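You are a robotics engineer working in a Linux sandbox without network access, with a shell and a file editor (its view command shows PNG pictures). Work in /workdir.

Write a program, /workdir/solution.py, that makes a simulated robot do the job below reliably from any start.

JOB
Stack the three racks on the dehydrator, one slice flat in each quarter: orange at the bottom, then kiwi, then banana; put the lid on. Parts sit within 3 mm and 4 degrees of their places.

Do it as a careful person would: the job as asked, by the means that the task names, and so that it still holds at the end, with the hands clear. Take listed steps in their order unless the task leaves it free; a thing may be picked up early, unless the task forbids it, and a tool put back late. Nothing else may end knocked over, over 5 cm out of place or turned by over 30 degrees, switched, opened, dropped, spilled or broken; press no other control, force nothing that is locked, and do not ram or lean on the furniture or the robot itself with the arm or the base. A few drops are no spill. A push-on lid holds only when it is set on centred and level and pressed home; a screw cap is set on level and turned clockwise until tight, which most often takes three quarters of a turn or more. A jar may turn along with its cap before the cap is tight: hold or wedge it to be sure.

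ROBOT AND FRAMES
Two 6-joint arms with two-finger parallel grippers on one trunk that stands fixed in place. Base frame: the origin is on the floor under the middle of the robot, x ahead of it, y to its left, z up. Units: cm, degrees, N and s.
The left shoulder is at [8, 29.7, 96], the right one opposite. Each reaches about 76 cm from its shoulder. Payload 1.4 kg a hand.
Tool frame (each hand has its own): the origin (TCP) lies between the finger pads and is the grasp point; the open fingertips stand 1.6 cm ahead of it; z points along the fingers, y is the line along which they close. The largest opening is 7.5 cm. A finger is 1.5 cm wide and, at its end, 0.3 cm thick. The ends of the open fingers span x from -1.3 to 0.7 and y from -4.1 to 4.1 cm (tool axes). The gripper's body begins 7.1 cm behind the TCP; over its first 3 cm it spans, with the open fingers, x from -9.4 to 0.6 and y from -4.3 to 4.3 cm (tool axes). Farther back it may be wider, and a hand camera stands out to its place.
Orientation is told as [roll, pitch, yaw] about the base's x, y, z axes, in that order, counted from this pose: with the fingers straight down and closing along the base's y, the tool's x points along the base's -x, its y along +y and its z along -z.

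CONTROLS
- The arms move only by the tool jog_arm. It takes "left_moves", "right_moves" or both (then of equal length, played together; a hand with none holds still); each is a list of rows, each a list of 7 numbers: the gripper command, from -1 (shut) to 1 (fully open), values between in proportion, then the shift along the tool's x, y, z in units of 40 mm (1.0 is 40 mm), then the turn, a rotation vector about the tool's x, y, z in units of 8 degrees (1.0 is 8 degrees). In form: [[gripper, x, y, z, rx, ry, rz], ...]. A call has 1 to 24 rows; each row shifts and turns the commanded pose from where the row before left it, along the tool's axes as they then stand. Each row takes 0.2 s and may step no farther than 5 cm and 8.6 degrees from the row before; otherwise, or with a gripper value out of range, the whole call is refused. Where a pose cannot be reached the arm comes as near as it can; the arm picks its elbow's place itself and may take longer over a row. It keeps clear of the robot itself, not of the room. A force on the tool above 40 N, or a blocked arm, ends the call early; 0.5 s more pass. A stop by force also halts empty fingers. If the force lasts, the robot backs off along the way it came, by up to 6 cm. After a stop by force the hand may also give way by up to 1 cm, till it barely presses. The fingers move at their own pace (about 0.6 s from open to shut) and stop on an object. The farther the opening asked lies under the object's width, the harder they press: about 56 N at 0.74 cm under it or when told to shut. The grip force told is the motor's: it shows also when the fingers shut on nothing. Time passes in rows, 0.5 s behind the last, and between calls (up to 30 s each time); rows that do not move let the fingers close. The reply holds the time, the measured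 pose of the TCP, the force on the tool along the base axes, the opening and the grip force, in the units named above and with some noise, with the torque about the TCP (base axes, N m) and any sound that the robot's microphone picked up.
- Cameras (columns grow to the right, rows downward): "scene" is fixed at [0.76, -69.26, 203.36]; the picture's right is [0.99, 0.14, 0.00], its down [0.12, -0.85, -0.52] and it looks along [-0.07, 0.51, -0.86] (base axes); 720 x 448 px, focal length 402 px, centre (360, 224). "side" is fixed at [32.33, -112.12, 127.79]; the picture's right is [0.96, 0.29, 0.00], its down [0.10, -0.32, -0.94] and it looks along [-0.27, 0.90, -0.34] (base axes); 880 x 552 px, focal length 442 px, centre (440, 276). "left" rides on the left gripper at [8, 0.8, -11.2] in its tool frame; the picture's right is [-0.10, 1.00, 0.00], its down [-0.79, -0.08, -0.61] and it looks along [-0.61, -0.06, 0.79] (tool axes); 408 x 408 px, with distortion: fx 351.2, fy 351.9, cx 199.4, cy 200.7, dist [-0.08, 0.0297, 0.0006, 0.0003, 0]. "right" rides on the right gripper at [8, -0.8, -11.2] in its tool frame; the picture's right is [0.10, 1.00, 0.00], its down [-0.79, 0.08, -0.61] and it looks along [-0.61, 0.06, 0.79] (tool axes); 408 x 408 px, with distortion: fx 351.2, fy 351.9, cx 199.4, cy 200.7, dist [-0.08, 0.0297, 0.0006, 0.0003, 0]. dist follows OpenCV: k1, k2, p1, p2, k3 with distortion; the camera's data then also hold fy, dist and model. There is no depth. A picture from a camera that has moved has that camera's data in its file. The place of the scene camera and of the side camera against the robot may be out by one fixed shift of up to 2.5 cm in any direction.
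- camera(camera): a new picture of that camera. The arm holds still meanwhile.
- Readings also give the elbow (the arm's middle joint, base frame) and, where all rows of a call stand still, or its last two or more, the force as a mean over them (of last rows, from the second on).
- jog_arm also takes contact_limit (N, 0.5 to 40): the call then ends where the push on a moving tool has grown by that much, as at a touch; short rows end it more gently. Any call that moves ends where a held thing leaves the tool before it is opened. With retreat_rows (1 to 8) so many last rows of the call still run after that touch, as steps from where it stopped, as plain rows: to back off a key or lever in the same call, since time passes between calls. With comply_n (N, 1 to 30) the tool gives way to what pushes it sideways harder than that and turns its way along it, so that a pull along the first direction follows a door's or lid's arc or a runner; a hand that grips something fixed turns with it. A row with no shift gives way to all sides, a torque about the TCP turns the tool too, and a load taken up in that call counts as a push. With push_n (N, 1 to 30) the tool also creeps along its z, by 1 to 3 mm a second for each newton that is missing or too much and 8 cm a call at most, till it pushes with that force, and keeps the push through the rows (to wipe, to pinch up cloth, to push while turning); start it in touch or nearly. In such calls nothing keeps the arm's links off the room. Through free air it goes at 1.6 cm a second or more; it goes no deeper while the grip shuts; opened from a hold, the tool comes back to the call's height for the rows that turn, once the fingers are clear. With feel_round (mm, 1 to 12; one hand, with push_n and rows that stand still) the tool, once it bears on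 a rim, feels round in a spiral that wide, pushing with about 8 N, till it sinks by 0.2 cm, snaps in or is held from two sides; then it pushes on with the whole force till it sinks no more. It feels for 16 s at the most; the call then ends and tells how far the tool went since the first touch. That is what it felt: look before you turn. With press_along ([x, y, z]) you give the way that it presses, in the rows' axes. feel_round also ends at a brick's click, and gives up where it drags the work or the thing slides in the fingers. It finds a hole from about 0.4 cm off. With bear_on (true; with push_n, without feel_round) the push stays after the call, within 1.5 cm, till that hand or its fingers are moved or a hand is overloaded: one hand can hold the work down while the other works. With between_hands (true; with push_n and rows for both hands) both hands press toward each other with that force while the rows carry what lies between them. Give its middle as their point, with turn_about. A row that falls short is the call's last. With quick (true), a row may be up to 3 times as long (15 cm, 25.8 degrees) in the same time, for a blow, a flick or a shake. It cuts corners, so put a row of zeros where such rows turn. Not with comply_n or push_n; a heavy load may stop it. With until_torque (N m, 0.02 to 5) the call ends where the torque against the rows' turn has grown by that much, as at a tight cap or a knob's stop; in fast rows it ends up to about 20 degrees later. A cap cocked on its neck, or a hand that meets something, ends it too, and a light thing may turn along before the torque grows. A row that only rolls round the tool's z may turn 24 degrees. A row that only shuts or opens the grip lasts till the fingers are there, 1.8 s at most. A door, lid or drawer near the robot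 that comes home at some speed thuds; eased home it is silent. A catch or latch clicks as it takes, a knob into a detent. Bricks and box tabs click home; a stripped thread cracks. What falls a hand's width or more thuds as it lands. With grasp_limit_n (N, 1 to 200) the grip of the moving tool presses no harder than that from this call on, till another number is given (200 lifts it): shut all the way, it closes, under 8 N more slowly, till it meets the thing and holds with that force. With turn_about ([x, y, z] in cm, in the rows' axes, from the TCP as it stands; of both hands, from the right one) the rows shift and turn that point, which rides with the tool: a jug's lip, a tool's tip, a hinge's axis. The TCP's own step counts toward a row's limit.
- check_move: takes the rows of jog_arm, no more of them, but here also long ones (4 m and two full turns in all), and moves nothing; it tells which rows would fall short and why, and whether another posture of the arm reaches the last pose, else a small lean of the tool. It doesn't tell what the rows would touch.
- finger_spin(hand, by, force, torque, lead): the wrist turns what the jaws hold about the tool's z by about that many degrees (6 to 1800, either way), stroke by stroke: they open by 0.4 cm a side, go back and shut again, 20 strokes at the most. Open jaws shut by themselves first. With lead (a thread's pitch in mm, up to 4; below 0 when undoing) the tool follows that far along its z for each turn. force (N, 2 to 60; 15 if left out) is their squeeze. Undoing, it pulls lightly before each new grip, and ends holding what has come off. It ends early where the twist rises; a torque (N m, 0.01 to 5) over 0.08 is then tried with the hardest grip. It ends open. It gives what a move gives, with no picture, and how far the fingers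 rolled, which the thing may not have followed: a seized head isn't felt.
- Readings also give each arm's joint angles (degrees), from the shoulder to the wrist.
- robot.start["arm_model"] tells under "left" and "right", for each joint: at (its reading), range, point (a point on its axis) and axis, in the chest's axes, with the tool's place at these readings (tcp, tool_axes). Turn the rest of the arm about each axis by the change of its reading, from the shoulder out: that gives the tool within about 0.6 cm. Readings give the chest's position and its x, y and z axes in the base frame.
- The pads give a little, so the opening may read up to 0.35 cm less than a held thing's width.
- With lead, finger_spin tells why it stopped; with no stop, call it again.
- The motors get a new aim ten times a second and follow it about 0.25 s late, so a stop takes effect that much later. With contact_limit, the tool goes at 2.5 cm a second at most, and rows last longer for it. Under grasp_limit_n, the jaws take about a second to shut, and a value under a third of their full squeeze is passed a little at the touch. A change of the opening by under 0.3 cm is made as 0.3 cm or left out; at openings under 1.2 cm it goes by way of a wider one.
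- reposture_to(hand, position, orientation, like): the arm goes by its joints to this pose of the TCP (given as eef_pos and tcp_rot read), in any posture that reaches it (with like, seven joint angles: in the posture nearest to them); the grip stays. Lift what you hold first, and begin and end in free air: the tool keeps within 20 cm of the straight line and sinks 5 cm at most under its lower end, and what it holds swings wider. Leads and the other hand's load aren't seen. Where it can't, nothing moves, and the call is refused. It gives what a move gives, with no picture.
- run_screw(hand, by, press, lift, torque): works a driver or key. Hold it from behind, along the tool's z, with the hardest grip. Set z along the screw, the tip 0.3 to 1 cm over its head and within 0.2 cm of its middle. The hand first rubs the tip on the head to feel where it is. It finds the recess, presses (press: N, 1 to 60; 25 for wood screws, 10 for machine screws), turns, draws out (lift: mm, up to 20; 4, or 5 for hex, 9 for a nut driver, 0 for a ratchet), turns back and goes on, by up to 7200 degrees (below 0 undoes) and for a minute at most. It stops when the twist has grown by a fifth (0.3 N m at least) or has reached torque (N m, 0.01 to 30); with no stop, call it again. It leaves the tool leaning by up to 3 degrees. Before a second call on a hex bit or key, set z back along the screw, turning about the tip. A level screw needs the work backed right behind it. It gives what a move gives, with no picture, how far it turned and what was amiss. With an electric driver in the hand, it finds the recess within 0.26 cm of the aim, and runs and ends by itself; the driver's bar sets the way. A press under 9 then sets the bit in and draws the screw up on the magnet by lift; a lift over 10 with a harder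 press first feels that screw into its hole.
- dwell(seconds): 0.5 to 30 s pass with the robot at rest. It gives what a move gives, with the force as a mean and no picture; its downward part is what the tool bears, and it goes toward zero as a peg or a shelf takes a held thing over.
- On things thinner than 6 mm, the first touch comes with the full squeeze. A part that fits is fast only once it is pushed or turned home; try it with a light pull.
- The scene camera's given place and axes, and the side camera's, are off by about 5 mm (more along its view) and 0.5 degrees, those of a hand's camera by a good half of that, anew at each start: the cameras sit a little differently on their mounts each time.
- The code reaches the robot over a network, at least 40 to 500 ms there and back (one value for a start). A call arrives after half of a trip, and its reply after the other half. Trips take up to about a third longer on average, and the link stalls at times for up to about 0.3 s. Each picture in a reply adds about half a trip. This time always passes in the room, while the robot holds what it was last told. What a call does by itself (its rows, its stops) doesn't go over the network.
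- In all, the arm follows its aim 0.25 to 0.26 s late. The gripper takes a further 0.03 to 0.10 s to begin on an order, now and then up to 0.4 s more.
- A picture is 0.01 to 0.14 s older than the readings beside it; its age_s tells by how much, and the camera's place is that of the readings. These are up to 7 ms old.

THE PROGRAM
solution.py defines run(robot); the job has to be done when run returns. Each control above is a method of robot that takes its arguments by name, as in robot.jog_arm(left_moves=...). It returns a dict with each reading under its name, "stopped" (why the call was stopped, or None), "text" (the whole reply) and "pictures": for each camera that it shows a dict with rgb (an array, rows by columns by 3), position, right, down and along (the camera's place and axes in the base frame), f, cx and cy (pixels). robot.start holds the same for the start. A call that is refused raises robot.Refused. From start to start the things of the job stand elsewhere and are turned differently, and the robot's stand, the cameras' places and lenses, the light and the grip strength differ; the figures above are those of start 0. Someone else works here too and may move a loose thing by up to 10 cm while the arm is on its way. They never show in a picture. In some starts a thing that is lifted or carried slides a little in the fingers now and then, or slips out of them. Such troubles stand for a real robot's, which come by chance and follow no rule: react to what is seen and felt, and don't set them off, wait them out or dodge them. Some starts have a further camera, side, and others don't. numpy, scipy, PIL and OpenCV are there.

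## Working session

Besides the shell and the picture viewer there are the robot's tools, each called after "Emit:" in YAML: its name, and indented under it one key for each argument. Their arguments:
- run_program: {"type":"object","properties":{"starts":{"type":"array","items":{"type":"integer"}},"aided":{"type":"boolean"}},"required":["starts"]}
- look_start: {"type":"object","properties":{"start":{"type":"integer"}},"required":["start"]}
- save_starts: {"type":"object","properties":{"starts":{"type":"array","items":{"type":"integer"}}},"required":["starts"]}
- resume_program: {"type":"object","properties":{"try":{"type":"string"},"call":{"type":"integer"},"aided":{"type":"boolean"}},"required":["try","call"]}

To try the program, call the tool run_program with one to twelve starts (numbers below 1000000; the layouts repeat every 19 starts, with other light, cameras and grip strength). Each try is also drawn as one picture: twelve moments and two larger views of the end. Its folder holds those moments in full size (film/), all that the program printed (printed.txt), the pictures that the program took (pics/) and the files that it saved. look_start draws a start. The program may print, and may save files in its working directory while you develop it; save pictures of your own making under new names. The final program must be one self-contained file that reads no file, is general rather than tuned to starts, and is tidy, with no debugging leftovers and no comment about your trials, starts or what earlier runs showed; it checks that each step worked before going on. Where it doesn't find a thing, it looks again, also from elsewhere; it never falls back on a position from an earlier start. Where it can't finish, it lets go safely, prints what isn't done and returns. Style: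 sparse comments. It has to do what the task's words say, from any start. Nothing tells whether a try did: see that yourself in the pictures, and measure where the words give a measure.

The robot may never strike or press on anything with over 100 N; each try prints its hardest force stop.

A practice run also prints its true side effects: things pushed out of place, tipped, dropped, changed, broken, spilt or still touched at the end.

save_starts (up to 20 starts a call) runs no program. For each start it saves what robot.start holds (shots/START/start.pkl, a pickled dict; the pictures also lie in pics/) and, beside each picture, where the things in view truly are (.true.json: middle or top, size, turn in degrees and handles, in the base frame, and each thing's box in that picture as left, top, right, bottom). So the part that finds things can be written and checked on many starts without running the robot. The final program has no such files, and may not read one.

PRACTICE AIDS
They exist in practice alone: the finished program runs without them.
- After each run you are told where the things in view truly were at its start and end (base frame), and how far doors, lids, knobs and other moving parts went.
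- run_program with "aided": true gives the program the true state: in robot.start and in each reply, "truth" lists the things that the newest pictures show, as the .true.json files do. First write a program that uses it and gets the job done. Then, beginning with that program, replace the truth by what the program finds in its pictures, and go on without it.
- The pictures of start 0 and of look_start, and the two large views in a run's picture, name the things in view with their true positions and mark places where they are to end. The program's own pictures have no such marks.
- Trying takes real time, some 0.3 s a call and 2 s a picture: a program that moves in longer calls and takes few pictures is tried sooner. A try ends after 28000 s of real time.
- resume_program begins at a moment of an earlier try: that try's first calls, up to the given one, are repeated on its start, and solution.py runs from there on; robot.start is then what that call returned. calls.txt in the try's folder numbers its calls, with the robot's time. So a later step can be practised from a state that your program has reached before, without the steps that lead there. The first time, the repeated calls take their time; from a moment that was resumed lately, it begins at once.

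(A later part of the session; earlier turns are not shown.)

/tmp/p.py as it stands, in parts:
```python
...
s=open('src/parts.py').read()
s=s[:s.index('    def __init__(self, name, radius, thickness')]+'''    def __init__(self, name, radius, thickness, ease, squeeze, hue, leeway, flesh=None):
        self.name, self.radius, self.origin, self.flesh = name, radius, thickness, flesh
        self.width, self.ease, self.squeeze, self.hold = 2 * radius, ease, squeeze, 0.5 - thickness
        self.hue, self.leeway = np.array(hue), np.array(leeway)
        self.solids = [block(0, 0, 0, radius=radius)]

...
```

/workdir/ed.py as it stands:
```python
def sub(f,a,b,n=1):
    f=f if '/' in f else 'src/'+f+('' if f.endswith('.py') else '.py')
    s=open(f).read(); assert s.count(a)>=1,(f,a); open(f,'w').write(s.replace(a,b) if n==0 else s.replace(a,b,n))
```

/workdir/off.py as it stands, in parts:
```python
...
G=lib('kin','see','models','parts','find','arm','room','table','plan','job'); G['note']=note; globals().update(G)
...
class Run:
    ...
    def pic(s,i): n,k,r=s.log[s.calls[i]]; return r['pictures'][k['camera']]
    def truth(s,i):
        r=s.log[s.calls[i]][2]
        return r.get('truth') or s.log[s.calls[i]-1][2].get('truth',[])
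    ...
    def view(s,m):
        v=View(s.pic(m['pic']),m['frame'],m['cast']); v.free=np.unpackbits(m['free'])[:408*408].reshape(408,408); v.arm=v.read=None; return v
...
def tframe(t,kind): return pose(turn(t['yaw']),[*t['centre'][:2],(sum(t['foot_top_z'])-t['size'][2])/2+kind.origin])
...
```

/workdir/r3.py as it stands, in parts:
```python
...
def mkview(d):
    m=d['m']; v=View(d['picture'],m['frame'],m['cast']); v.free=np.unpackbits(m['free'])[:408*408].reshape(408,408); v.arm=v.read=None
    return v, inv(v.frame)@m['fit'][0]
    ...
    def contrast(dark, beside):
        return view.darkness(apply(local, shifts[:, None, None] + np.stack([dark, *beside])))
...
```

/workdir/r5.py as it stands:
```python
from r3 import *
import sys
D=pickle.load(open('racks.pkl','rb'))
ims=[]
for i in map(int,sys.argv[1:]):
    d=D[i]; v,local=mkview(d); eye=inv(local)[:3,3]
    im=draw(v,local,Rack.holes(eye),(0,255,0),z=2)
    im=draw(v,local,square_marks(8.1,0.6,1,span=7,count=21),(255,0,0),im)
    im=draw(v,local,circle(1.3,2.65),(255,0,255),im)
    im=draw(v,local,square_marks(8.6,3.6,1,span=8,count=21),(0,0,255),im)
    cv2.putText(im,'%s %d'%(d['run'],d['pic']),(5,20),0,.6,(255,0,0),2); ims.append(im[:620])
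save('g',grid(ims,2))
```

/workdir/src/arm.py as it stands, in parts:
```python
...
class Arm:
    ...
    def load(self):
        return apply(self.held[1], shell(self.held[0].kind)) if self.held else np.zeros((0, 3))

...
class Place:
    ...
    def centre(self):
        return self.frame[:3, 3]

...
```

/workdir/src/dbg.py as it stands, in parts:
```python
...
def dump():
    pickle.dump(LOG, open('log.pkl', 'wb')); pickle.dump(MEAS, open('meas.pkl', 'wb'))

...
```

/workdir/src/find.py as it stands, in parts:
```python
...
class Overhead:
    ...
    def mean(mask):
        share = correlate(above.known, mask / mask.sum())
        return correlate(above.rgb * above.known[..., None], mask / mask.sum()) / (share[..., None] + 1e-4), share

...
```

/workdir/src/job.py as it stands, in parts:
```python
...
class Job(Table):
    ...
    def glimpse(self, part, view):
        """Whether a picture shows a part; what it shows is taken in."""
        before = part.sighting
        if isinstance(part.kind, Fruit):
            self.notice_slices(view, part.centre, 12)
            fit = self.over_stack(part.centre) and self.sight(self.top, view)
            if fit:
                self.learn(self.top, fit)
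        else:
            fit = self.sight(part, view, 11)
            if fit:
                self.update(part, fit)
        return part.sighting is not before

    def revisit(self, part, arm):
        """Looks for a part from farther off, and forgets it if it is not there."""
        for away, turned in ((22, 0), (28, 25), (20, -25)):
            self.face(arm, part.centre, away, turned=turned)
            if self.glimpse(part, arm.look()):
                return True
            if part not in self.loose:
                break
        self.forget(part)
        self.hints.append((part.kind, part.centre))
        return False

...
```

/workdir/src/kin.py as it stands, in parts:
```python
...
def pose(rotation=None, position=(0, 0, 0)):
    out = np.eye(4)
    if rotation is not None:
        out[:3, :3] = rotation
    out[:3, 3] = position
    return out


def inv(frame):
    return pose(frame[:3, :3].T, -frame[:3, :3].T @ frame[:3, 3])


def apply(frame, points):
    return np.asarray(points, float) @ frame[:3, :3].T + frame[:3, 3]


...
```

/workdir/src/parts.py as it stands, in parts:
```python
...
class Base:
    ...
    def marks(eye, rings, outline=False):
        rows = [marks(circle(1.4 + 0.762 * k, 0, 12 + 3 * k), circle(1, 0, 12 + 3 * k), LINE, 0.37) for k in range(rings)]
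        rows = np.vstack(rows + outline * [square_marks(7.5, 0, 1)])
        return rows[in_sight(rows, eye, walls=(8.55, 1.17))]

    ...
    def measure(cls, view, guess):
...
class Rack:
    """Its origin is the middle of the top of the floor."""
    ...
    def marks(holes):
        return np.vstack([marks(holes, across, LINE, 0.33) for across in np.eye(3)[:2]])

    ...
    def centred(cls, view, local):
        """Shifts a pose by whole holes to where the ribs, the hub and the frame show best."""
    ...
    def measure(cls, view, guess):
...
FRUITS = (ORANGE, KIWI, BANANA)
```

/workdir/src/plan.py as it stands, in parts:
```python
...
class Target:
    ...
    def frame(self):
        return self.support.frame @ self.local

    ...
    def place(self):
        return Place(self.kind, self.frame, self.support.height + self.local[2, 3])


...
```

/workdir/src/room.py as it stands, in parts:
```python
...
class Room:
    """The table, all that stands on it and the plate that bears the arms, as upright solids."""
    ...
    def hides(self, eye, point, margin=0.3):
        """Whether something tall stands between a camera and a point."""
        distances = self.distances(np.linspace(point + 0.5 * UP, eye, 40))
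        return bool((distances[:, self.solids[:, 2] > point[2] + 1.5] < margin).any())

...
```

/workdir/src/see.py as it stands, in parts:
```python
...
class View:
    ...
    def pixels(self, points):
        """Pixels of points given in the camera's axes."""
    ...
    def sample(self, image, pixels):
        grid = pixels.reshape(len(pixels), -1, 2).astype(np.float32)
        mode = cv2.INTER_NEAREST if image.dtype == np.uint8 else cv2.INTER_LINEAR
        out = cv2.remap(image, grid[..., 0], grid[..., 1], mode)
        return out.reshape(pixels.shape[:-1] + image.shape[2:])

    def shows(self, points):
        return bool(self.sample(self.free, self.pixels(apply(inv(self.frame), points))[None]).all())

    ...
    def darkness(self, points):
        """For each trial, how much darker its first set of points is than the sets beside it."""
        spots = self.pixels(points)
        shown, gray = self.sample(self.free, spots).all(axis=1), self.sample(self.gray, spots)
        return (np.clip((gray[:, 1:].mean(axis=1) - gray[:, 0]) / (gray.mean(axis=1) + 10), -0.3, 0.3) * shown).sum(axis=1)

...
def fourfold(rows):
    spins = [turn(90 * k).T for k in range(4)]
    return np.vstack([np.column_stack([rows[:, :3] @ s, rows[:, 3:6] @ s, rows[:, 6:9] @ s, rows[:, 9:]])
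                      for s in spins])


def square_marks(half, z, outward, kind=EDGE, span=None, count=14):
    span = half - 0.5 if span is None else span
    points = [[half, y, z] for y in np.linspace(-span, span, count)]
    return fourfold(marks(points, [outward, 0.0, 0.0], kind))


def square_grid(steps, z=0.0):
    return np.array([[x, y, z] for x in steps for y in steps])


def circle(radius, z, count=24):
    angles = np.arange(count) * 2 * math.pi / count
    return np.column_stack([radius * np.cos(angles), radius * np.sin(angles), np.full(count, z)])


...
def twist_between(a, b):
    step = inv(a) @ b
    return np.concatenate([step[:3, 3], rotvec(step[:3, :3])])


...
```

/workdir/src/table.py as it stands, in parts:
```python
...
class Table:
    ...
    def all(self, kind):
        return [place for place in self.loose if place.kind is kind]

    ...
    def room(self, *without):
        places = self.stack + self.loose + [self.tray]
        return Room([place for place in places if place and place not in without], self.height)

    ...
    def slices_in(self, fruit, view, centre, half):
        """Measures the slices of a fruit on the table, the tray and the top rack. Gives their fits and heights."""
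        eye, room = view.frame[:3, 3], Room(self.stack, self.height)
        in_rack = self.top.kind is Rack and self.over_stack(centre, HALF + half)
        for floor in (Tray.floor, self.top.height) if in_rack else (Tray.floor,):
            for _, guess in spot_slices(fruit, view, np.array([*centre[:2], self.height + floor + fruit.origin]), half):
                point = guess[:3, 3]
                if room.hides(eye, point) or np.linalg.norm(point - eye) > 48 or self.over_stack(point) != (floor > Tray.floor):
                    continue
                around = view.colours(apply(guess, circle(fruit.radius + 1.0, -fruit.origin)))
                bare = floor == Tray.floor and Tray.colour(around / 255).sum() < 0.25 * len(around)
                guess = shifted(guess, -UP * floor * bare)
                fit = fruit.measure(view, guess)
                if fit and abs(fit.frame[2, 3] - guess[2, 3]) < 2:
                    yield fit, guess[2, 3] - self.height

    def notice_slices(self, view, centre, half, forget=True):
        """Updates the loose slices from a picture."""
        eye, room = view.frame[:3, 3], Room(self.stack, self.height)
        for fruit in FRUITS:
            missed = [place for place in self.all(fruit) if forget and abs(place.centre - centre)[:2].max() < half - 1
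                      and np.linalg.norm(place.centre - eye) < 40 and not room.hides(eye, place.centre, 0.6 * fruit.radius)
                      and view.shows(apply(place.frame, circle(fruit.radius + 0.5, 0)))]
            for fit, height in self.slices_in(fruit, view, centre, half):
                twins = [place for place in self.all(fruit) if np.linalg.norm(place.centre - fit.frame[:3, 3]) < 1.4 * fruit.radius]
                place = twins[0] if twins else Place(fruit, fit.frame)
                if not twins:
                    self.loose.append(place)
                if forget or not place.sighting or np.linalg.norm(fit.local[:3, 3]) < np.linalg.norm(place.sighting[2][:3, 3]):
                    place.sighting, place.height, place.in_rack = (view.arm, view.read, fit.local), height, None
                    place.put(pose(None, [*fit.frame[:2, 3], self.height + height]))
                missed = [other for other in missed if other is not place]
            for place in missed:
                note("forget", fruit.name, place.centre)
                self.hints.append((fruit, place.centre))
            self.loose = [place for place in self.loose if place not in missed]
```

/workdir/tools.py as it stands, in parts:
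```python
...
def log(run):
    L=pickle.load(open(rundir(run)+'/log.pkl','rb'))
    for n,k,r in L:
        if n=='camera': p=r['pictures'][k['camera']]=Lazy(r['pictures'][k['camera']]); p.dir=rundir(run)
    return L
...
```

View /workdir/v/g.png

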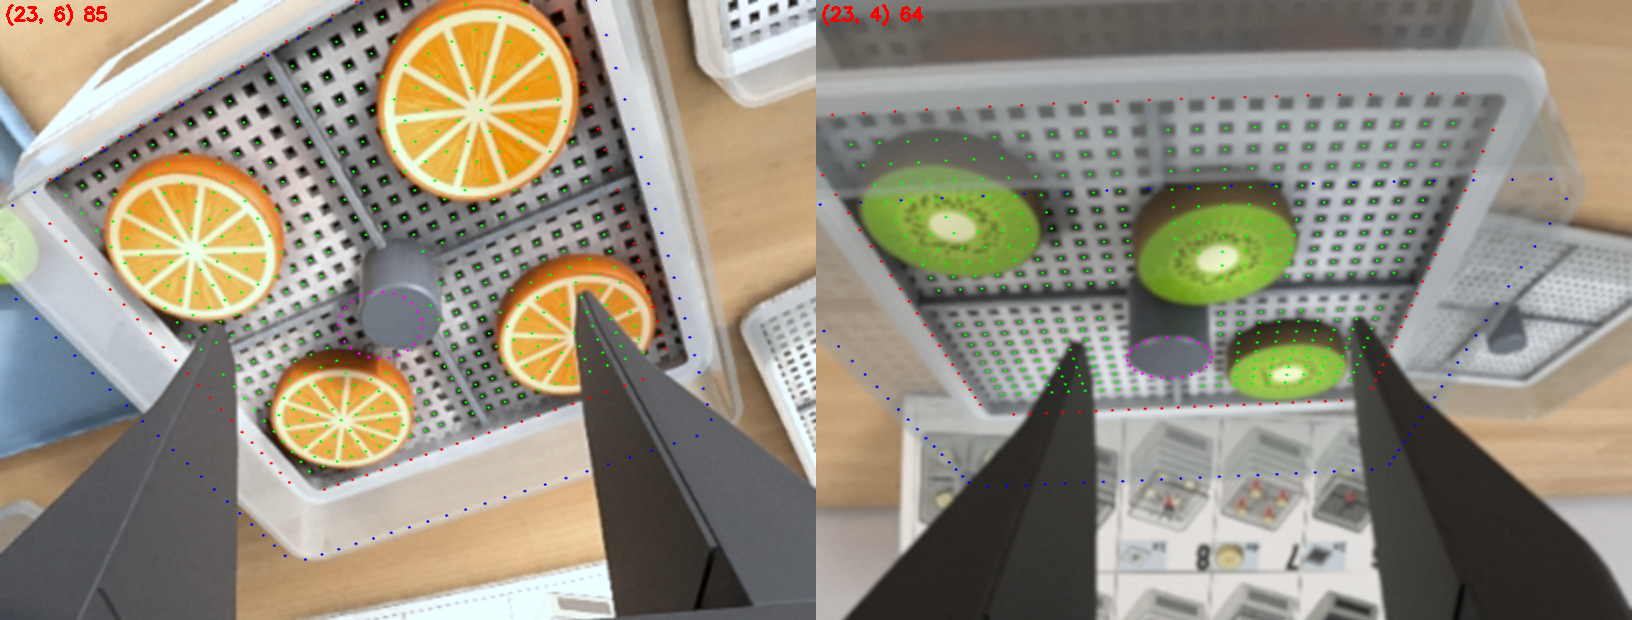

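```bash
cd /workdir && cat > r6.py <<'EOF'
from r3 import *
def sharp(view,local,rows,shifts,w=0.1,cap=0.2):
    pts=shifts[:,None,None]+np.stack([rows[:,:3]-w*rows[:,3:6],rows[:,:3]+w*rows[:,3:6]])
    spots=view.pixels(apply(local,pts)); shown=view.sample(view.free,spots).all(axis=1); g=np.log(view.sample(view.gray,spots)+10)
    return (g[:,1]-g[:,0])*shown, shown
def cues2(view,local,n=2):
    p=Rack.pitch; shifts=square_grid(np.arange(-n,n+1)*p); eye=inv(local)[:3,3]; out={}
    ks=np.arange(3,12)*p
    rib=fourfold(np.vstack([marks([[k,s*0.13,0] for k in ks],[0.0,s,0.0]) for s in(-1,1)]))
    rib[:,2]=0.4*(((eye-rib[:,:3])*rib[:,3:6]).sum(1)<0)
    edge=square_marks(8.1,0.6,1,span=7,count=21)
    ring=circle(1,0,36); hub=marks(ring*1.3,ring); hub[:,2]=np.where(ring@eye<1.3,2.65,0)
    for name,rows in(('rib',rib),('edge',edge),('hub',hub)):
        for w in (0.08,0.15): out[name,w]=sharp(view,local,rows,shifts,w)
    return out
if __name__=='__main__':
    D=pickle.load(open('racks.pkl','rb')); out=[]
    for d in D:
        v,local=mkview(d); out.append(cues2(v,local))
    pickle.dump(out,open('cues2.pkl','wb'))
EOF
time python r6.py 2>&1 | tail -5 | cut -c1-300
cat > r7.py <<'EOF'
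from off import *
C=pickle.load(open('cues.pkl','rb')); E=pickle.load(open('cues2.pkl','rb'))
def mg(s): return s[12]-np.delete(s,12).max()
ok=[i for i,c in enumerate(C) if c['run']!=(23,6)]
for key in E[0]:
    for nm,f in(('abs',lambda d:np.minimum(abs(d),.2)),('sgn',lambda d:np.clip(d,-.2,.2)),('pos',lambda d:np.clip(d,0,.2)),('pos.1',lambda d:np.clip(d,0,.1))):
        m=np.array([mg(f(E[i][key][0]).sum(1)) for i in ok]); print(key,nm,(m<0).sum(),np.percentile(m,[0,1,5,25,50,75]))
for n in 'abc':
    m=np.array([mg(C[i][n]) for i in ok]); print(n,(m<0).sum(),np.percentile(m,[0,1,5,25,50,75]))
EOF
python r7.py 2>&1 | tail -40 | cut -c1-200
```

```text
('rib', 0.08) abs 152 [-2.35 -1.6  -1.05 -0.12  0.41  1.04]
('rib', 0.08) sgn 369 [-3.7  -3.37 -2.58 -1.44 -0.72  0.32]
('rib', 0.08) pos 258 [-1.37 -0.97 -0.68 -0.26  0.01  1.04]
('rib', 0.08) pos.1 257 [-1.2  -0.73 -0.55 -0.2   0.01  0.53]
('rib', 0.15) abs 343 [-3.04 -2.41 -1.55 -0.9  -0.42  0.3 ]
('rib', 0.15) sgn 342 [-3.43 -3.04 -2.45 -1.52 -0.54  0.96]
('rib', 0.15) pos 281 [-1.84 -1.21 -0.95 -0.42 -0.07  0.87]
('rib', 0.15) pos.1 285 [-1.32 -1.01 -0.77 -0.33 -0.07  0.47]
('edge', 0.08) abs 13 [-0.68 -0.21  0.16  0.84  1.6   2.36]
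('edge', 0.08) sgn 3 [-0.22  0.19  0.55  1.66  2.88  3.71]
('edge', 0.08) pos 3 [-0.32  0.09  0.51  1.51  2.66  3.5 ]
('edge', 0.08) pos.1 6 [-0.1   0.    0.23  0.68  1.42  1.73]
('edge', 0.15) abs 70 [-2.   -0.76 -0.32  0.26  0.94  1.77]
('edge', 0.15) sgn 7 [-0.6  -0.05  0.49  1.53  3.    3.82]
('edge', 0.15) pos 8 [-0.86 -0.04  0.39  1.33  2.73  3.23]
('edge', 0.15) pos.1 17 [-0.2  -0.1   0.03  0.55  1.18  1.53]
('hub', 0.08) abs 62 [-1.27 -0.54 -0.26  0.42  1.3   1.94]
('hub', 0.08) sgn 30 [-1.38 -0.78 -0.05  1.44  2.45  3.17]
('hub', 0.08) pos 17 [-0.83 -0.28  0.19  1.1   1.96  2.66]
('hub', 0.08) pos.1 25 [-0.48 -0.23  0.    0.5   0.92  1.28]
('hub', 0.15) abs 129 [-1.61 -1.05 -0.72  0.01  0.8   1.45]
('hub', 0.15) sgn 32 [-1.31 -0.59 -0.1   1.14  2.06  2.74]
('hub', 0.15) pos 27 [-0.98 -0.28 -0.02  0.84  1.67  2.21]
('hub', 0.15) pos.1 53 [-0.66 -0.31 -0.11  0.36  0.72  0.96]
a 23 [-2.14 -0.85  0.02  1.12  2.26  3.61]
b 17 [-1.88 -0.54  0.07  1.24  1.99  2.64]
c 4 [-1.4   0.12  0.49  1.14  1.72  2.75]
real	0m3.398s
user	0m3.308s
sys	0m0.295s
```

```bash
cd /workdir && cat > r7.py <<'EOF'
from off import *
C=pickle.load(open('cues.pkl','rb')); E=pickle.load(open('cues2.pkl','rb'))
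F=np.array([[c['a'],c['b'],c['c'],np.clip(e['edge',.08][0],-.2,.2).sum(1),np.clip(e['hub',.08][0],-.2,.2).sum(1),np.clip(e['hub',.08][0],0,.2).sum(1),np.clip(abs(e['rib',.08][0]),0,.2).sum(1)] for c,e in zip(C,E)])
lab=(F[:,1]+F[:,2]+F[:,3]+F[:,5]+.3*F[:,0]).argmax(1)
print([(i,C[i]['run'],C[i]['pic']) for i in np.nonzero(lab!=12)[0]])
def test(w):
    S=np.einsum('k,nks->ns',np.array(w,float),F); m=np.array([s[l]-np.delete(s,l).max() for s,l in zip(S,lab)])/sum(w)
    print(w,(m<0).sum(),np.percentile(m,[0,.5,1,5,25,50]),np.argsort(m)[:5])
for w in ([1,1,1,0,0,0,0],[.3,1,1,0,0,0,0],[0,0,0,1,1,0,0],[0,0,0,1,0,1,0],[.3,0,0,1,1,0,0],[.5,0,0,1,1,0,0],[.3,.5,0,1,1,0,0],[.3,1,0,1,0,0,0],[.5,1,0,1.5,0,0,0],[.3,1,1,1,0,1,0],[.3,0,0,1,.6,0,0],[.3,.3,0,1,.4,0,.3],[.5,1,2,0,0,0,0]): test(w)
EOF
python r7.py 2>&1 | tail -40 | cut -c1-900
```

```text
[(np.int64(366), (23, 6), 39), (np.int64(367), (23, 6), 40), (np.int64(369), (23, 6), 51), (np.int64(378), (23, 6), 74), (np.int64(382), (23, 6), 78), (np.int64(389), (23, 6), 85), (np.int64(395), (23, 6), 91), (np.int64(401), (23, 6), 97), (np.int64(407), (23, 6), 103), (np.int64(413), (23, 6), 109), (np.int64(419), (23, 6), 115), (np.int64(425), (23, 6), 121), (np.int64(431), (23, 6), 127), (np.int64(437), (23, 6), 133)]
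[1, 1, 1, 0, 0, 0, 0] 7 [-0.98 -0.2  -0.05  1.    1.77  2.54] [366 367 401 419 369]
[0.3, 1, 1, 0, 0, 0, 0] 2 [-0.6   0.42  0.78  1.08  1.67  2.28] [366 367  52 369  81]
[0, 0, 0, 1, 1, 0, 0] 2 [-0.3   0.37  0.44  1.13  1.91  2.64] [300  52 364 533 299]
[0, 0, 0, 1, 0, 1, 0] 0 [0.31 0.68 0.77 1.18 1.79 2.39] [300  52 364 311  42]
[0.3, 0, 0, 1, 1, 0, 0] 0 [0.16 0.47 0.71 1.13 1.95 2.7 ] [300  52 366 364 311]
[0.5, 0, 0, 1, 1, 0, 0] 0 [0.19 0.47 0.56 1.05 1.97 2.7 ] [366 364 300  52 311]
[0.3, 0.5, 0, 1, 1, 0, 0] 1 [-0.11  0.65  0.86  1.41  2.01  2.73] [ 52 366 533 300 367]
[0.3, 1, 0, 1, 0, 0, 0] 3 [-0.78  0.48  0.71  1.2   1.94  2.69] [366  52 367 302 419]
[0.5, 1, 0, 1.5, 0, 0, 0] 2 [-0.79  0.54  0.7   1.19  1.94  2.77] [366  52 367 302 401]
[0.3, 1, 1, 1, 0, 1, 0] 0 [0.04 1.01 1.09 1.32 1.81 2.38] [366  52 367 362  61]
[0.3, 0, 0, 1, 0.6, 0, 0] 0 [0.1  0.43 0.78 1.09 1.89 2.69] [366 364 300  52 365]
[0.3, 0.3, 0, 1, 0.4, 0, 0.3] 1 [-0.15  0.75  0.94  1.34  1.94  2.68] [366  52 367 364 533]
[0.5, 1, 2, 0, 0, 0, 0] 2 [-0.48  0.53  0.74  0.99  1.59  2.24] [366 367 362  81 369]
```

```bash
cd /workdir && python r5.py 366 52 300 364 2>&1 | tail -3
```

```text
(no output)
```

View /workdir/v/g.png

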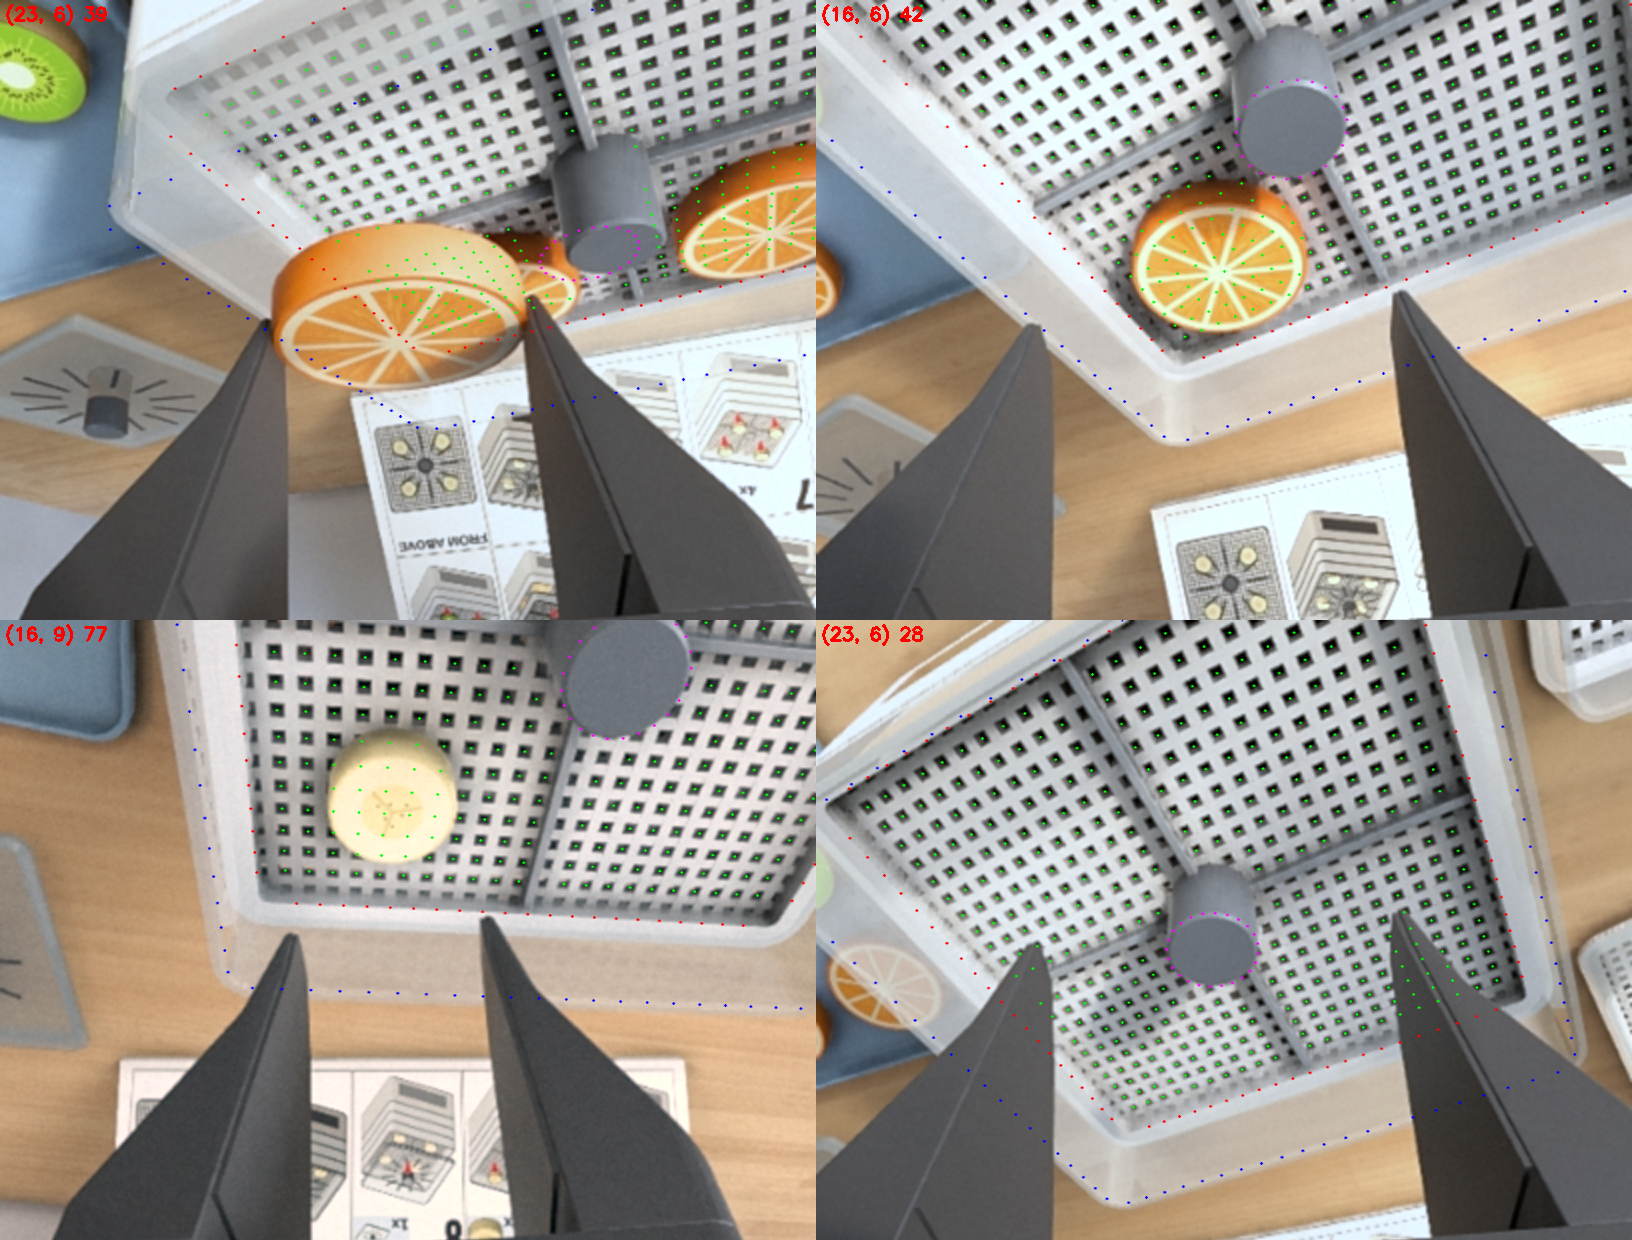

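```bash
cd /workdir && python - <<'EOF'
from ed import sub
sub('parts','''    def centred(cls, view, local):
        """Shifts a pose by whole holes to where the ribs, the hub and the frame show best."""
''','''    def centred(cls, view, local, expected):
        """Shifts a pose by whole holes to where the ribs, the hub and the frame show best."""
''')
sub('parts','''        score += contrast(edge[:, :3] - edge[:, 3:6] / 4, [edge[:, :3] + edge[:, 3:6] / 4]) / 4
        return score.max(), local @ pose(None, shifts[score.argmax()])
''','''        score += contrast(edge[:, :3] - edge[:, 3:6] / 4, [edge[:, :3] + edge[:, 3:6] / 4]) / 4
        # Shadows can pass for ribs, but not for the crisp edges of the frame and the hub.
        crisp = contrast(edge[::2, :3] - 0.08 * edge[::2, 3:6], [edge[::2, :3] + 0.08 * edge[::2, 3:6]], -0.2, 0.2)
        crisp += contrast(ring * [1.22, 1.22, 1], [ring * [1.38, 1.38, 1]], 0, 0.2)
        crisp += 1.5 * (np.linalg.norm((shifts - apply(inv(local), expected))[:, :2], axis=1) < 0.3)
        best = (0.4 * score + crisp).argmax()
        return score[best], local @ pose(None, shifts[best])
''')
sub('parts','''        def contrast(dark, beside):
            return view.darkness(apply(local, shifts[:, None, None] + np.stack([dark, *beside])))
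''','''        def contrast(dark, beside, *bounds):
            return view.darkness(apply(local, shifts[:, None, None] + np.stack([dark, *beside])), *bounds)
''')
sub('parts','ring @ inv(local)[:3, 3] < 0, cls.post[1]','ring @ inv(local)[:3, 3] < cls.post[0], cls.post[1]')
sub('parts','likeness, local = cls.centred(view, fit.local)','likeness, local = cls.centred(view, fit.local, apply(inv(view.frame), guess[:3, 3]))')
sub('see','def darkness(self, points):','def darkness(self, points, least=-0.3, most=0.3):')
sub('see','(gray.mean(axis=1) + 10), -0.3, 0.3)','(gray.mean(axis=1) + 10), least, most)')
EOF
cat > r8.py <<'EOF'
from r3 import *
D=pickle.load(open('racks.pkl','rb')); n=0
for i,d in enumerate(D):
    v,local=mkview(d); f=Rack.measure(v,d['m']['guess'])
    if not f: print(i,d['run'],d['pic'],'NONE',d['m']['fit'][1:]); continue
    e=twist_between(local,f.local)
    if np.linalg.norm(e[:3])>.15: print(i,d['run'],d['pic'],e[:3],'lik %.1f'%f.lead[1])
EOF
time python r8.py 2>&1 | tail -40 | cut -c1-200
```

```text
366 (23, 6) 39 NONE (0.9553264604810997, 278, (np.float32(0.06161639), np.float32(9.565787)))
367 (23, 6) 40 NONE (0.8896551724137931, 129, (np.float32(0.07856147), np.float32(9.01713)))
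369 (23, 6) 51 [-0.   0.7  0. ] lik 8.4
374 (23, 6) 62 NONE (0.9701492537313433, 195, (np.float32(0.064378545), np.float32(8.261645)))
378 (23, 6) 74 NONE (0.946078431372549, 193, (np.float32(0.052527066), np.float32(8.806547)))
382 (23, 6) 78 NONE (0.9146919431279621, 193, (np.float32(0.062388092), np.float32(8.367677)))
387 (23, 6) 83 NONE (0.98, 196, (np.float32(0.05675573), np.float32(8.189642)))
389 (23, 6) 85 NONE (0.9365853658536586, 192, (np.float32(0.06574236), np.float32(8.057134)))
395 (23, 6) 91 NONE (0.9310344827586207, 189, (np.float32(0.07312563), np.float32(8.548073)))
401 (23, 6) 97 NONE (0.9516908212560387, 197, (np.float32(0.06512933), np.float32(8.771379)))
407 (23, 6) 103 NONE (0.9306930693069307, 188, (np.float32(0.062953524), np.float32(8.518227)))
413 (23, 6) 109 NONE (0.945273631840796, 190, (np.float32(0.06760106), np.float32(8.183584)))
419 (23, 6) 115 NONE (0.9223300970873787, 190, (np.float32(0.054031994), np.float32(8.709665)))
425 (23, 6) 121 NONE (0.9463414634146341, 194, (np.float32(0.056363758), np.float32(8.154268)))
431 (23, 6) 127 NONE (0.9264705882352942, 189, (np.float32(0.06588), np.float32(8.170706)))
437 (23, 6) 133 NONE (0.9560975609756097, 196, (np.float32(0.052617572), np.float32(8.331391)))
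real	0m58.830s
user	0m56.040s
sys	0m3.401s
```

```bash
cd /workdir && python - <<'EOF'
from ed import sub
sub('parts','''        crisp = contrast(edge[::2, :3] - 0.08 * edge[::2, 3:6], [edge[::2, :3] + 0.08 * edge[::2, 3:6]], -0.2, 0.2)
        crisp += contrast(ring * [1.22, 1.22, 1], [ring * [1.38, 1.38, 1]], 0, 0.2)
        crisp += 1.5 * (np.linalg.norm((shifts - apply(inv(local), expected))[:, :2], axis=1) < 0.3)
        best = (0.4 * score + crisp).argmax()
''','''        score = 0.4 * score + contrast(ring * [1.22, 1.22, 1], [ring * [1.38, 1.38, 1]], 0, 0.2)
        score += contrast(edge[::2, :3] - 0.08 * edge[::2, 3:6], [edge[::2, :3] + 0.08 * edge[::2, 3:6]], -0.2, 0.2)
        best = (score + 1.5 * (np.linalg.norm((shifts - apply(inv(local), expected))[:, :2], axis=1) < 0.3)).argmax()
''')
sub('parts','likeness > 8 and','likeness > LIK and')
EOF
cat > r9.py <<'EOF'
from off import *
import sys
G['LIK']=0
runs=[(r,int(d.split('start')[1])) for r in map(int,sys.argv[1:]) for d in glob.glob('runs/%03d_start*'%r)]
out=[]
for run in runs:
    R=Run(run)
    for m in R.meas:
        if m['kind']!='rack': continue
        pics=[p for p in range(m['pic'],max(-1,m['pic']-14),-1)]
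        if not hasattr(R,'sig'): R.sig=[R.pic(p)['rgb'][:9,:9] for p in range(len(R.calls))]
        p=next((p for p in pics if abs(m['sig']-(R.sig[p]/m['cast']).mean(2).sum())<.5),None)
        if p is None: continue
        v=R.view({**m,'pic':p}); f=Rack.measure(v,m['guess'])
        if not f: continue
        ts=[t for t in R.truth(p) if 'rack' in t['name']]; F=f.frame
        t=min(ts,key=lambda t:np.linalg.norm(tframe(t,Rack)[:3,3]-F[:3,3]),default=None)
        out.append((float(f.lead[1]),run,p,f.share,f.count,None if t is None else F[:3,3]-tframe(t,Rack)[:3,3],bool(m['fit']),float(np.linalg.norm(f.local[:3,3]))))
out.sort(key=lambda o:o[0]); print(len(out))
for o in out[:32]: print('%.1f %s %d %.2f %d %s %s %.0f'%o)
print('far off:')
for o in out[32:]:
    if o[5] is None or np.linalg.norm(o[5])>2.5: print('%.1f %s %d %.2f %d %s %s %.0f'%o)
EOF
(python r9.py 16 > o16.txt 2>&1 &  python r9.py 23 > o23.txt 2>&1; wait); tail -45 o16.txt | cut -c1-150; tail -45 o23.txt | cut -c1-150
```

```text
375
3.8 (16, 0) 45 1.00 75 [ 1.02 -0.29 -0.08] False 14
5.4 (16, 6) 40 1.00 218 [ 0.59 -0.16  0.02] False 14
6.4 (16, 2) 32 1.00 82 [-1.29  0.1   0.11] False 14
6.7 (16, 0) 36 0.99 87 [ 1.03 -0.33 -0.02] False 14
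6.7 (16, 9) 37 1.00 83 [ 0.25 -0.18 -0.08] False 15
6.9 (16, 0) 80 1.00 68 [ 1.11 -0.16 -0.17] False 13
7.1 (16, 15) 31 1.00 71 [ 1.18 -0.07 -0.  ] False 14
7.2 (16, 9) 31 1.00 74 [ 0.25  0.05 -0.05] False 15
7.2 (16, 9) 39 1.00 210 [ 0.15 -0.13 -0.16] False 23
7.8 (16, 4) 48 1.00 65 [0.56 0.56 0.1 ] False 14
7.9 (16, 9) 53 0.98 81 [0.21 0.08 0.07] False 16
7.9 (16, 2) 35 1.00 71 [-1.42  0.22  0.1 ] False 15
8.0 (16, 9) 36 1.00 210 [ 0.22 -0.22 -0.12] False 15
8.0 (16, 9) 36 1.00 210 [ 0.22 -0.22 -0.12] False 15
8.2 (16, 9) 36 1.00 210 [ 0.22 -0.22 -0.12] False 15
8.5 (16, 16) 50 1.00 101 [ 0.55 -0.54 -0.05] False 15
8.8 (16, 9) 30 1.00 205 [ 0.24 -0.03 -0.13] False 15
8.8 (16, 9) 61 1.00 204 [ 0.19 -0.11  0.12] False 15
8.8 (16, 9) 61 1.00 204 [ 0.19 -0.11  0.12] False 15
8.8 (16, 9) 61 1.00 204 [ 0.19 -0.11  0.12] False 15
9.1 (16, 9) 30 1.00 205 [ 0.24 -0.03 -0.14] False 15
9.2 (16, 9) 30 1.00 205 [ 0.24 -0.03 -0.14] False 15
9.2 (16, 16) 40 1.00 171 [ 0.45 -0.47 -0.18] False 22
9.2 (16, 4) 32 1.00 101 [0.48 0.48 0.03] False 14
9.3 (16, 16) 40 1.00 171 [ 0.45 -0.47 -0.19] False 22
9.3 (16, 9) 52 1.00 216 [ 0.26 -0.07 -0.01] False 15
9.3 (16, 6) 32 1.00 555 [ 0.49 -0.08 -0.05] True 16
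9.5 (16, 6) 31 0.99 553 [ 0.52 -0.04 -0.09] True 16
9.5 (16, 9) 52 1.00 215 [ 0.26 -0.07 -0.01] False 15
9.5 (16, 9) 52 1.00 215 [ 0.26 -0.07 -0.01] False 15
9.5 (16, 16) 56 1.00 80 [ 0.55 -0.61 -0.04] False 15
9.5 (16, 16) 33 1.00 313 [ 0.47 -0.65 -0.27] True 22
far off:
379
3.7 (23, 6) 34 1.00 83 [0.76 0.06 0.08] False 14
3.9 (23, 6) 60 0.99 175 [ 0.58 -0.23  0.19] False 14
4.1 (23, 6) 42 0.96 170 [ 0.8  -0.8  -0.03] False 14
5.5 (23, 6) 33 1.00 216 [ 0.7  -0.01  0.07] False 14
5.6 (23, 6) 33 0.95 216 [ 0.8  -0.71  0.07] False 14
5.8 (23, 6) 59 0.94 82 [ 0.55 -0.49  0.23] False 16
5.9 (23, 6) 41 1.00 72 [ 0.71  0.02 -0.07] False 16
6.3 (23, 0) 34 1.00 73 [ 1.2  -0.3   0.05] False 13
6.4 (23, 6) 46 1.00 71 [ 0.56 -0.21  0.07] False 14
6.5 (23, 15) 31 0.98 61 [ 1.13 -0.15  0.1 ] False 14
6.6 (23, 13) 35 1.00 193 [-0.6   0.07 -0.07] False 15
6.6 (23, 13) 35 1.00 193 [-0.6   0.07 -0.07] False 15
6.6 (23, 13) 35 1.00 193 [-0.6   0.07 -0.07] False 15
6.9 (23, 13) 56 1.00 191 [-0.53 -0.13  0.16] False 15
6.9 (23, 13) 56 1.00 191 [-0.53 -0.13  0.16] False 15
6.9 (23, 13) 56 1.00 191 [-0.53 -0.13  0.16] False 15
7.1 (23, 13) 53 1.00 200 [-0.53 -0.04  0.14] False 15
7.1 (23, 13) 53 1.00 200 [-0.53 -0.04  0.14] False 15
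7.1 (23, 13) 53 1.00 200 [-0.53 -0.04  0.14] False 15
7.2 (23, 13) 36 1.00 65 [-0.55 -0.09 -0.01] False 15
7.3 (23, 15) 55 1.00 88 [ 1.2  -0.08 -0.04] False 15
7.5 (23, 13) 31 1.00 72 [-0.53  0.06  0.04] False 15
7.5 (23, 6) 53 1.00 84 [ 0.56 -0.23 -0.08] False 16
7.6 (23, 15) 37 1.00 63 [1.15 0.02 0.04] False 13
7.8 (23, 6) 39 1.00 262 [ 0.75  0.02 -0.06] True 21
7.8 (23, 15) 49 1.00 91 [ 1.21  0.14 -0.05] False 15
8.0 (23, 13) 30 1.00 195 [-0.54  0.06  0.02] False 15
8.0 (23, 13) 30 1.00 195 [-0.54  0.06  0.02] False 15
8.0 (23, 13) 30 1.00 195 [-0.54  0.06  0.02] False 15
8.1 (23, 6) 44 1.00 172 [ 0.67 -0.03 -0.08] False 16
8.1 (23, 0) 31 1.00 90 [ 1.22 -0.38 -0.04] False 14
8.2 (23, 6) 44 1.00 172 [ 0.67 -0.03 -0.08] False 16
far off:
```

```bash
cd /workdir && python - <<'EOF'
from ed import sub
sub('parts','''        best = (score + 1.5 * (np.linalg.norm((shifts - apply(inv(local), expected))[:, :2], axis=1) < 0.3)).argmax()
        return score[best], local @ pose(None, shifts[best])
''','''        score += 1.5 * (np.linalg.norm((shifts - apply(inv(local), expected))[:, :2], axis=1) < 0.3)
        return score.max(), local @ pose(None, shifts[score.argmax()])
''')
sub('parts','likeness > LIK and','likeness > 7.5 and')
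sub('table','def notice_slices(self, view, centre, half, forget=True):','def notice_slices(self, view, centre, half, forget=True, keep=None):')
sub('table','''        eye, room = view.frame[:3, 3], Room(self.stack, self.height)
        for fruit in FRUITS:
            missed = [place for place in self.all(fruit) if forget and abs(place.centre - centre)[:2].max() < half - 1
                      and np.linalg.norm(place.centre - eye) < 40 and not room.hides(eye, place.centre, 0.6 * fruit.radius)
                      and view.shows(apply(place.frame, circle(fruit.radius + 0.5, 0)))]
''','''        for fruit in FRUITS:
            missed = [place for place in self.all(fruit) if forget and place is not keep
                      and abs(place.centre - centre)[:2].max() < half - 1 and self.must_show(place, view)]
''')
sub('table','''    def notice_slices(''','''    def must_show(self, place, view):
        """Whether a slice could not be missed in a picture."""
        eye, radius = view.frame[:3, 3], place.kind.radius
        away = np.linalg.norm(eye - place.centre)
        return (away < min(40, 2.1 * (eye[2] - place.centre[2])) and view.shows(apply(place.frame, circle(radius + 0.5, 0)))
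                and not Room(self.stack, self.height).hides(eye, place.centre, 0.6 * radius))

    def notice_slices(''')
sub('job','self.notice_slices(view, part.centre, 12)','self.notice_slices(view, part.centre, 12, keep=part)')
sub('job','''                return True
            if part not in self.loose:
                break
''','''                return True
''')
EOF
for s in 13 16 4; do echo == $s; grep -n -B7 -A5 -E "could not be lifted|stopped on its way" runs/023_start$s/notes.txt | cut -c1-220; done
```

```text
== 13
37-[86 170 p31] laid [-0.21 -0.29  0.  ] true (array([-4.32,  4.32]), 0, 0.4)
38-[86 170 p31] ck
39-[86 170 p31] MOVE orange left 6.37 lean 28 [44.64  4.94 75.53] to [43.72 32.13 83.23] True
40-[88 177 p32] seen orange [ 0.   0.   2.5 -0.1 -0.2 -0. ] err[-7. -1.  2.] t0
41-[90 181 p32] at grasp [-0.2  0.8  0.6  0.2 -0.2  0.1] lag [0. 0. 0. 0. 0. 0.] F [-0.8, 0.5, 0.5]
42-[92 183 p32] grip 5.94 5.10 8.00
43-[93 184 p32] STOP stopped in row 2 (left hand): the held thing left the tool; the commanded pose is now the measured one
44:[93 184 p32] TROUBLE the orange could not be lifted
45-[96 186 p33] load 0.97 36 [-3.4 -0.   1.6 -0.   0.  -0. ] err[-8.  1.  3.] t0
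46-[99 190 p33] at put [ 0.2  0.2  1.9  0.2  0.1 -0. ] F [0.5, 0.5, 2.3] T[45.3, 4.9, 75.1] 0 t0
47-[101 193 p33] ck
48-[101 193 p33] MOVE orange left 5.86 lean 28 [44.64  4.87 75.71] to [43.72 32.13 83.23] True
49-[103 198 p34] seen orange [ 0.   0.   2.4  0.  -0.2 -0. ] err[-7. -1.  2.] t0
== 16
104-[221 407 p55] laid [0.39 0.1  0.  ] true (array([-4.35,  4.25]), 0, 0.4)
105-[221 407 p55] ck
106-[221 407 p55] MOVE kiwi left 5.82 lean 24 [49.34 13.26 75.5 ] to [46.02 33.82 86.5 ] True
107-[223 413 p56] seen kiwi [ 0.   0.  -0.5 -0.   0.1  0. ] err[ 3. -5. -1.] t0
108-[227 420 p56] at grasp [-0.6  0.8 -1.2 -0.1 -0.1  0.2] lag [-1.5  0.8 -2.  -0.2 -0.3  0.3] F [-0.6, -0.7, -0.4]
109-[229 423 p56] grip 4.98 4.03 2.60
110-[230 424 p56] STOP stopped in row 1 (left hand): the held thing left the tool; the commanded pose is now the measured one
111:[230 424 p56] TROUBLE the kiwi could not be lifted
112-[233 427 p57] load 1.00 35 [ 1.4  0.   1.4 -0.1  0.1 -0. ] err[ 4. -8. -1.] t1
113-[236 432 p57] at put [ 0.5  0.1  1.2 -0.1 -0.3  0.1] F [0.0, 1.2, 0.3] T[49.0, 14.1, 75.1] 7 t0
114-[239 436 p57] ck
115-[239 436 p57] MOVE kiwi left 5.01 lean 36 [49.33 13.35 75.64] to [46.02 33.82 86.5 ] True
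116-[241 441 p58] seen kiwi [ 0.   0.   0.5  0.1 -0.  -0. ] err[ 3. -8. -0.] t0
== 4
18-[54 94 p24] tray [32.77 -3.46 74.03] 58.31 (31.31392478942871, 22.082317352294922)
19-[54 94 p24] ck
20-[57 133 p25] MOVE rack left 7.41 lean 20 [57.48 41.66 74.53] to [49.72 18.69 82.33] True
21-[59 137 p26] seen rack [ 0.2  0.1  0.1  0.  -0.   0. ] err[2. 4. 2.] t0
22-[63 144 p26] at grasp [-0.1  0.7  0.3  0.   0.2 -0.2] lag [-0.7 -1.6  1.2  0.3 -0.3 -0. ] F [-1.1, -0.5, 1.0]
23-[65 146 p26] grip 3.19 2.52 28.40
24-[67 150 p26] STOP stopped in row 7 (left hand): the held thing left the tool; the commanded pose is now the measured one
25:[67 150 p26] TROUBLE the left arm was stopped on its way
26-[70 152 p26] lost rack [56.81 39.19 88.05]
27-[71 154 p26] ck
28-[73 156 p27] found rack 0.70 1.00 785 [57.15 42.09 74.61] 0.17
29-[75 159 p28] MOVE rack left 7.37 lean 20 [57.21 42.03 74.66] to [49.75 18.64 82.46] True
30-[77 163 p29] moved rack [ -9.2 -31.4  -0.   -0.   -0.1  -0.2]
--
113-[243 454 p61] laid [-0.37 -0.46  0.  ] true (array([ 4.4 , -4.46]), 0, 0.4)
114-[243 454 p61] ck
115-[243 454 p61] MOVE kiwi left 7.02 lean 28 [ 26.62 -12.6   75.85] to [47.89 24.41 86.85] True
116-[245 462 p62] seen kiwi [ 0.   0.   0.7 -0.1  0.   0. ] err[4. 0. 3.] t0
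117-[248 466 p62] at grasp [-0.6  0.2  0.1 -0.2 -0.4 -0.4] lag [-0.8 -1.3 -0.4 -0.  -0.  -0.2] F [-0.8, 1.8, 0.4]
118-[250 469 p62] grip 4.93 4.35 0.90
119-[252 476 p62] STOP stopped in row 24 (left hand): the held thing left the tool; the commanded pose is now the measured one
120:[252 476 p62] TROUBLE the left arm was stopped on its way
121-[255 479 p62] lost kiwi [47.19 19.31 93.94]
122-[256 481 p62] ck
123-[258 482 p63] MOVE kiwi left 6.99 lean 28 [47.86 21.38 86.85] to [47.89 24.41 86.85] True
124-[260 487 p64] forget kiwi [47.86 21.38 86.85]
125-[260 487 p64] unseen kiwi
```

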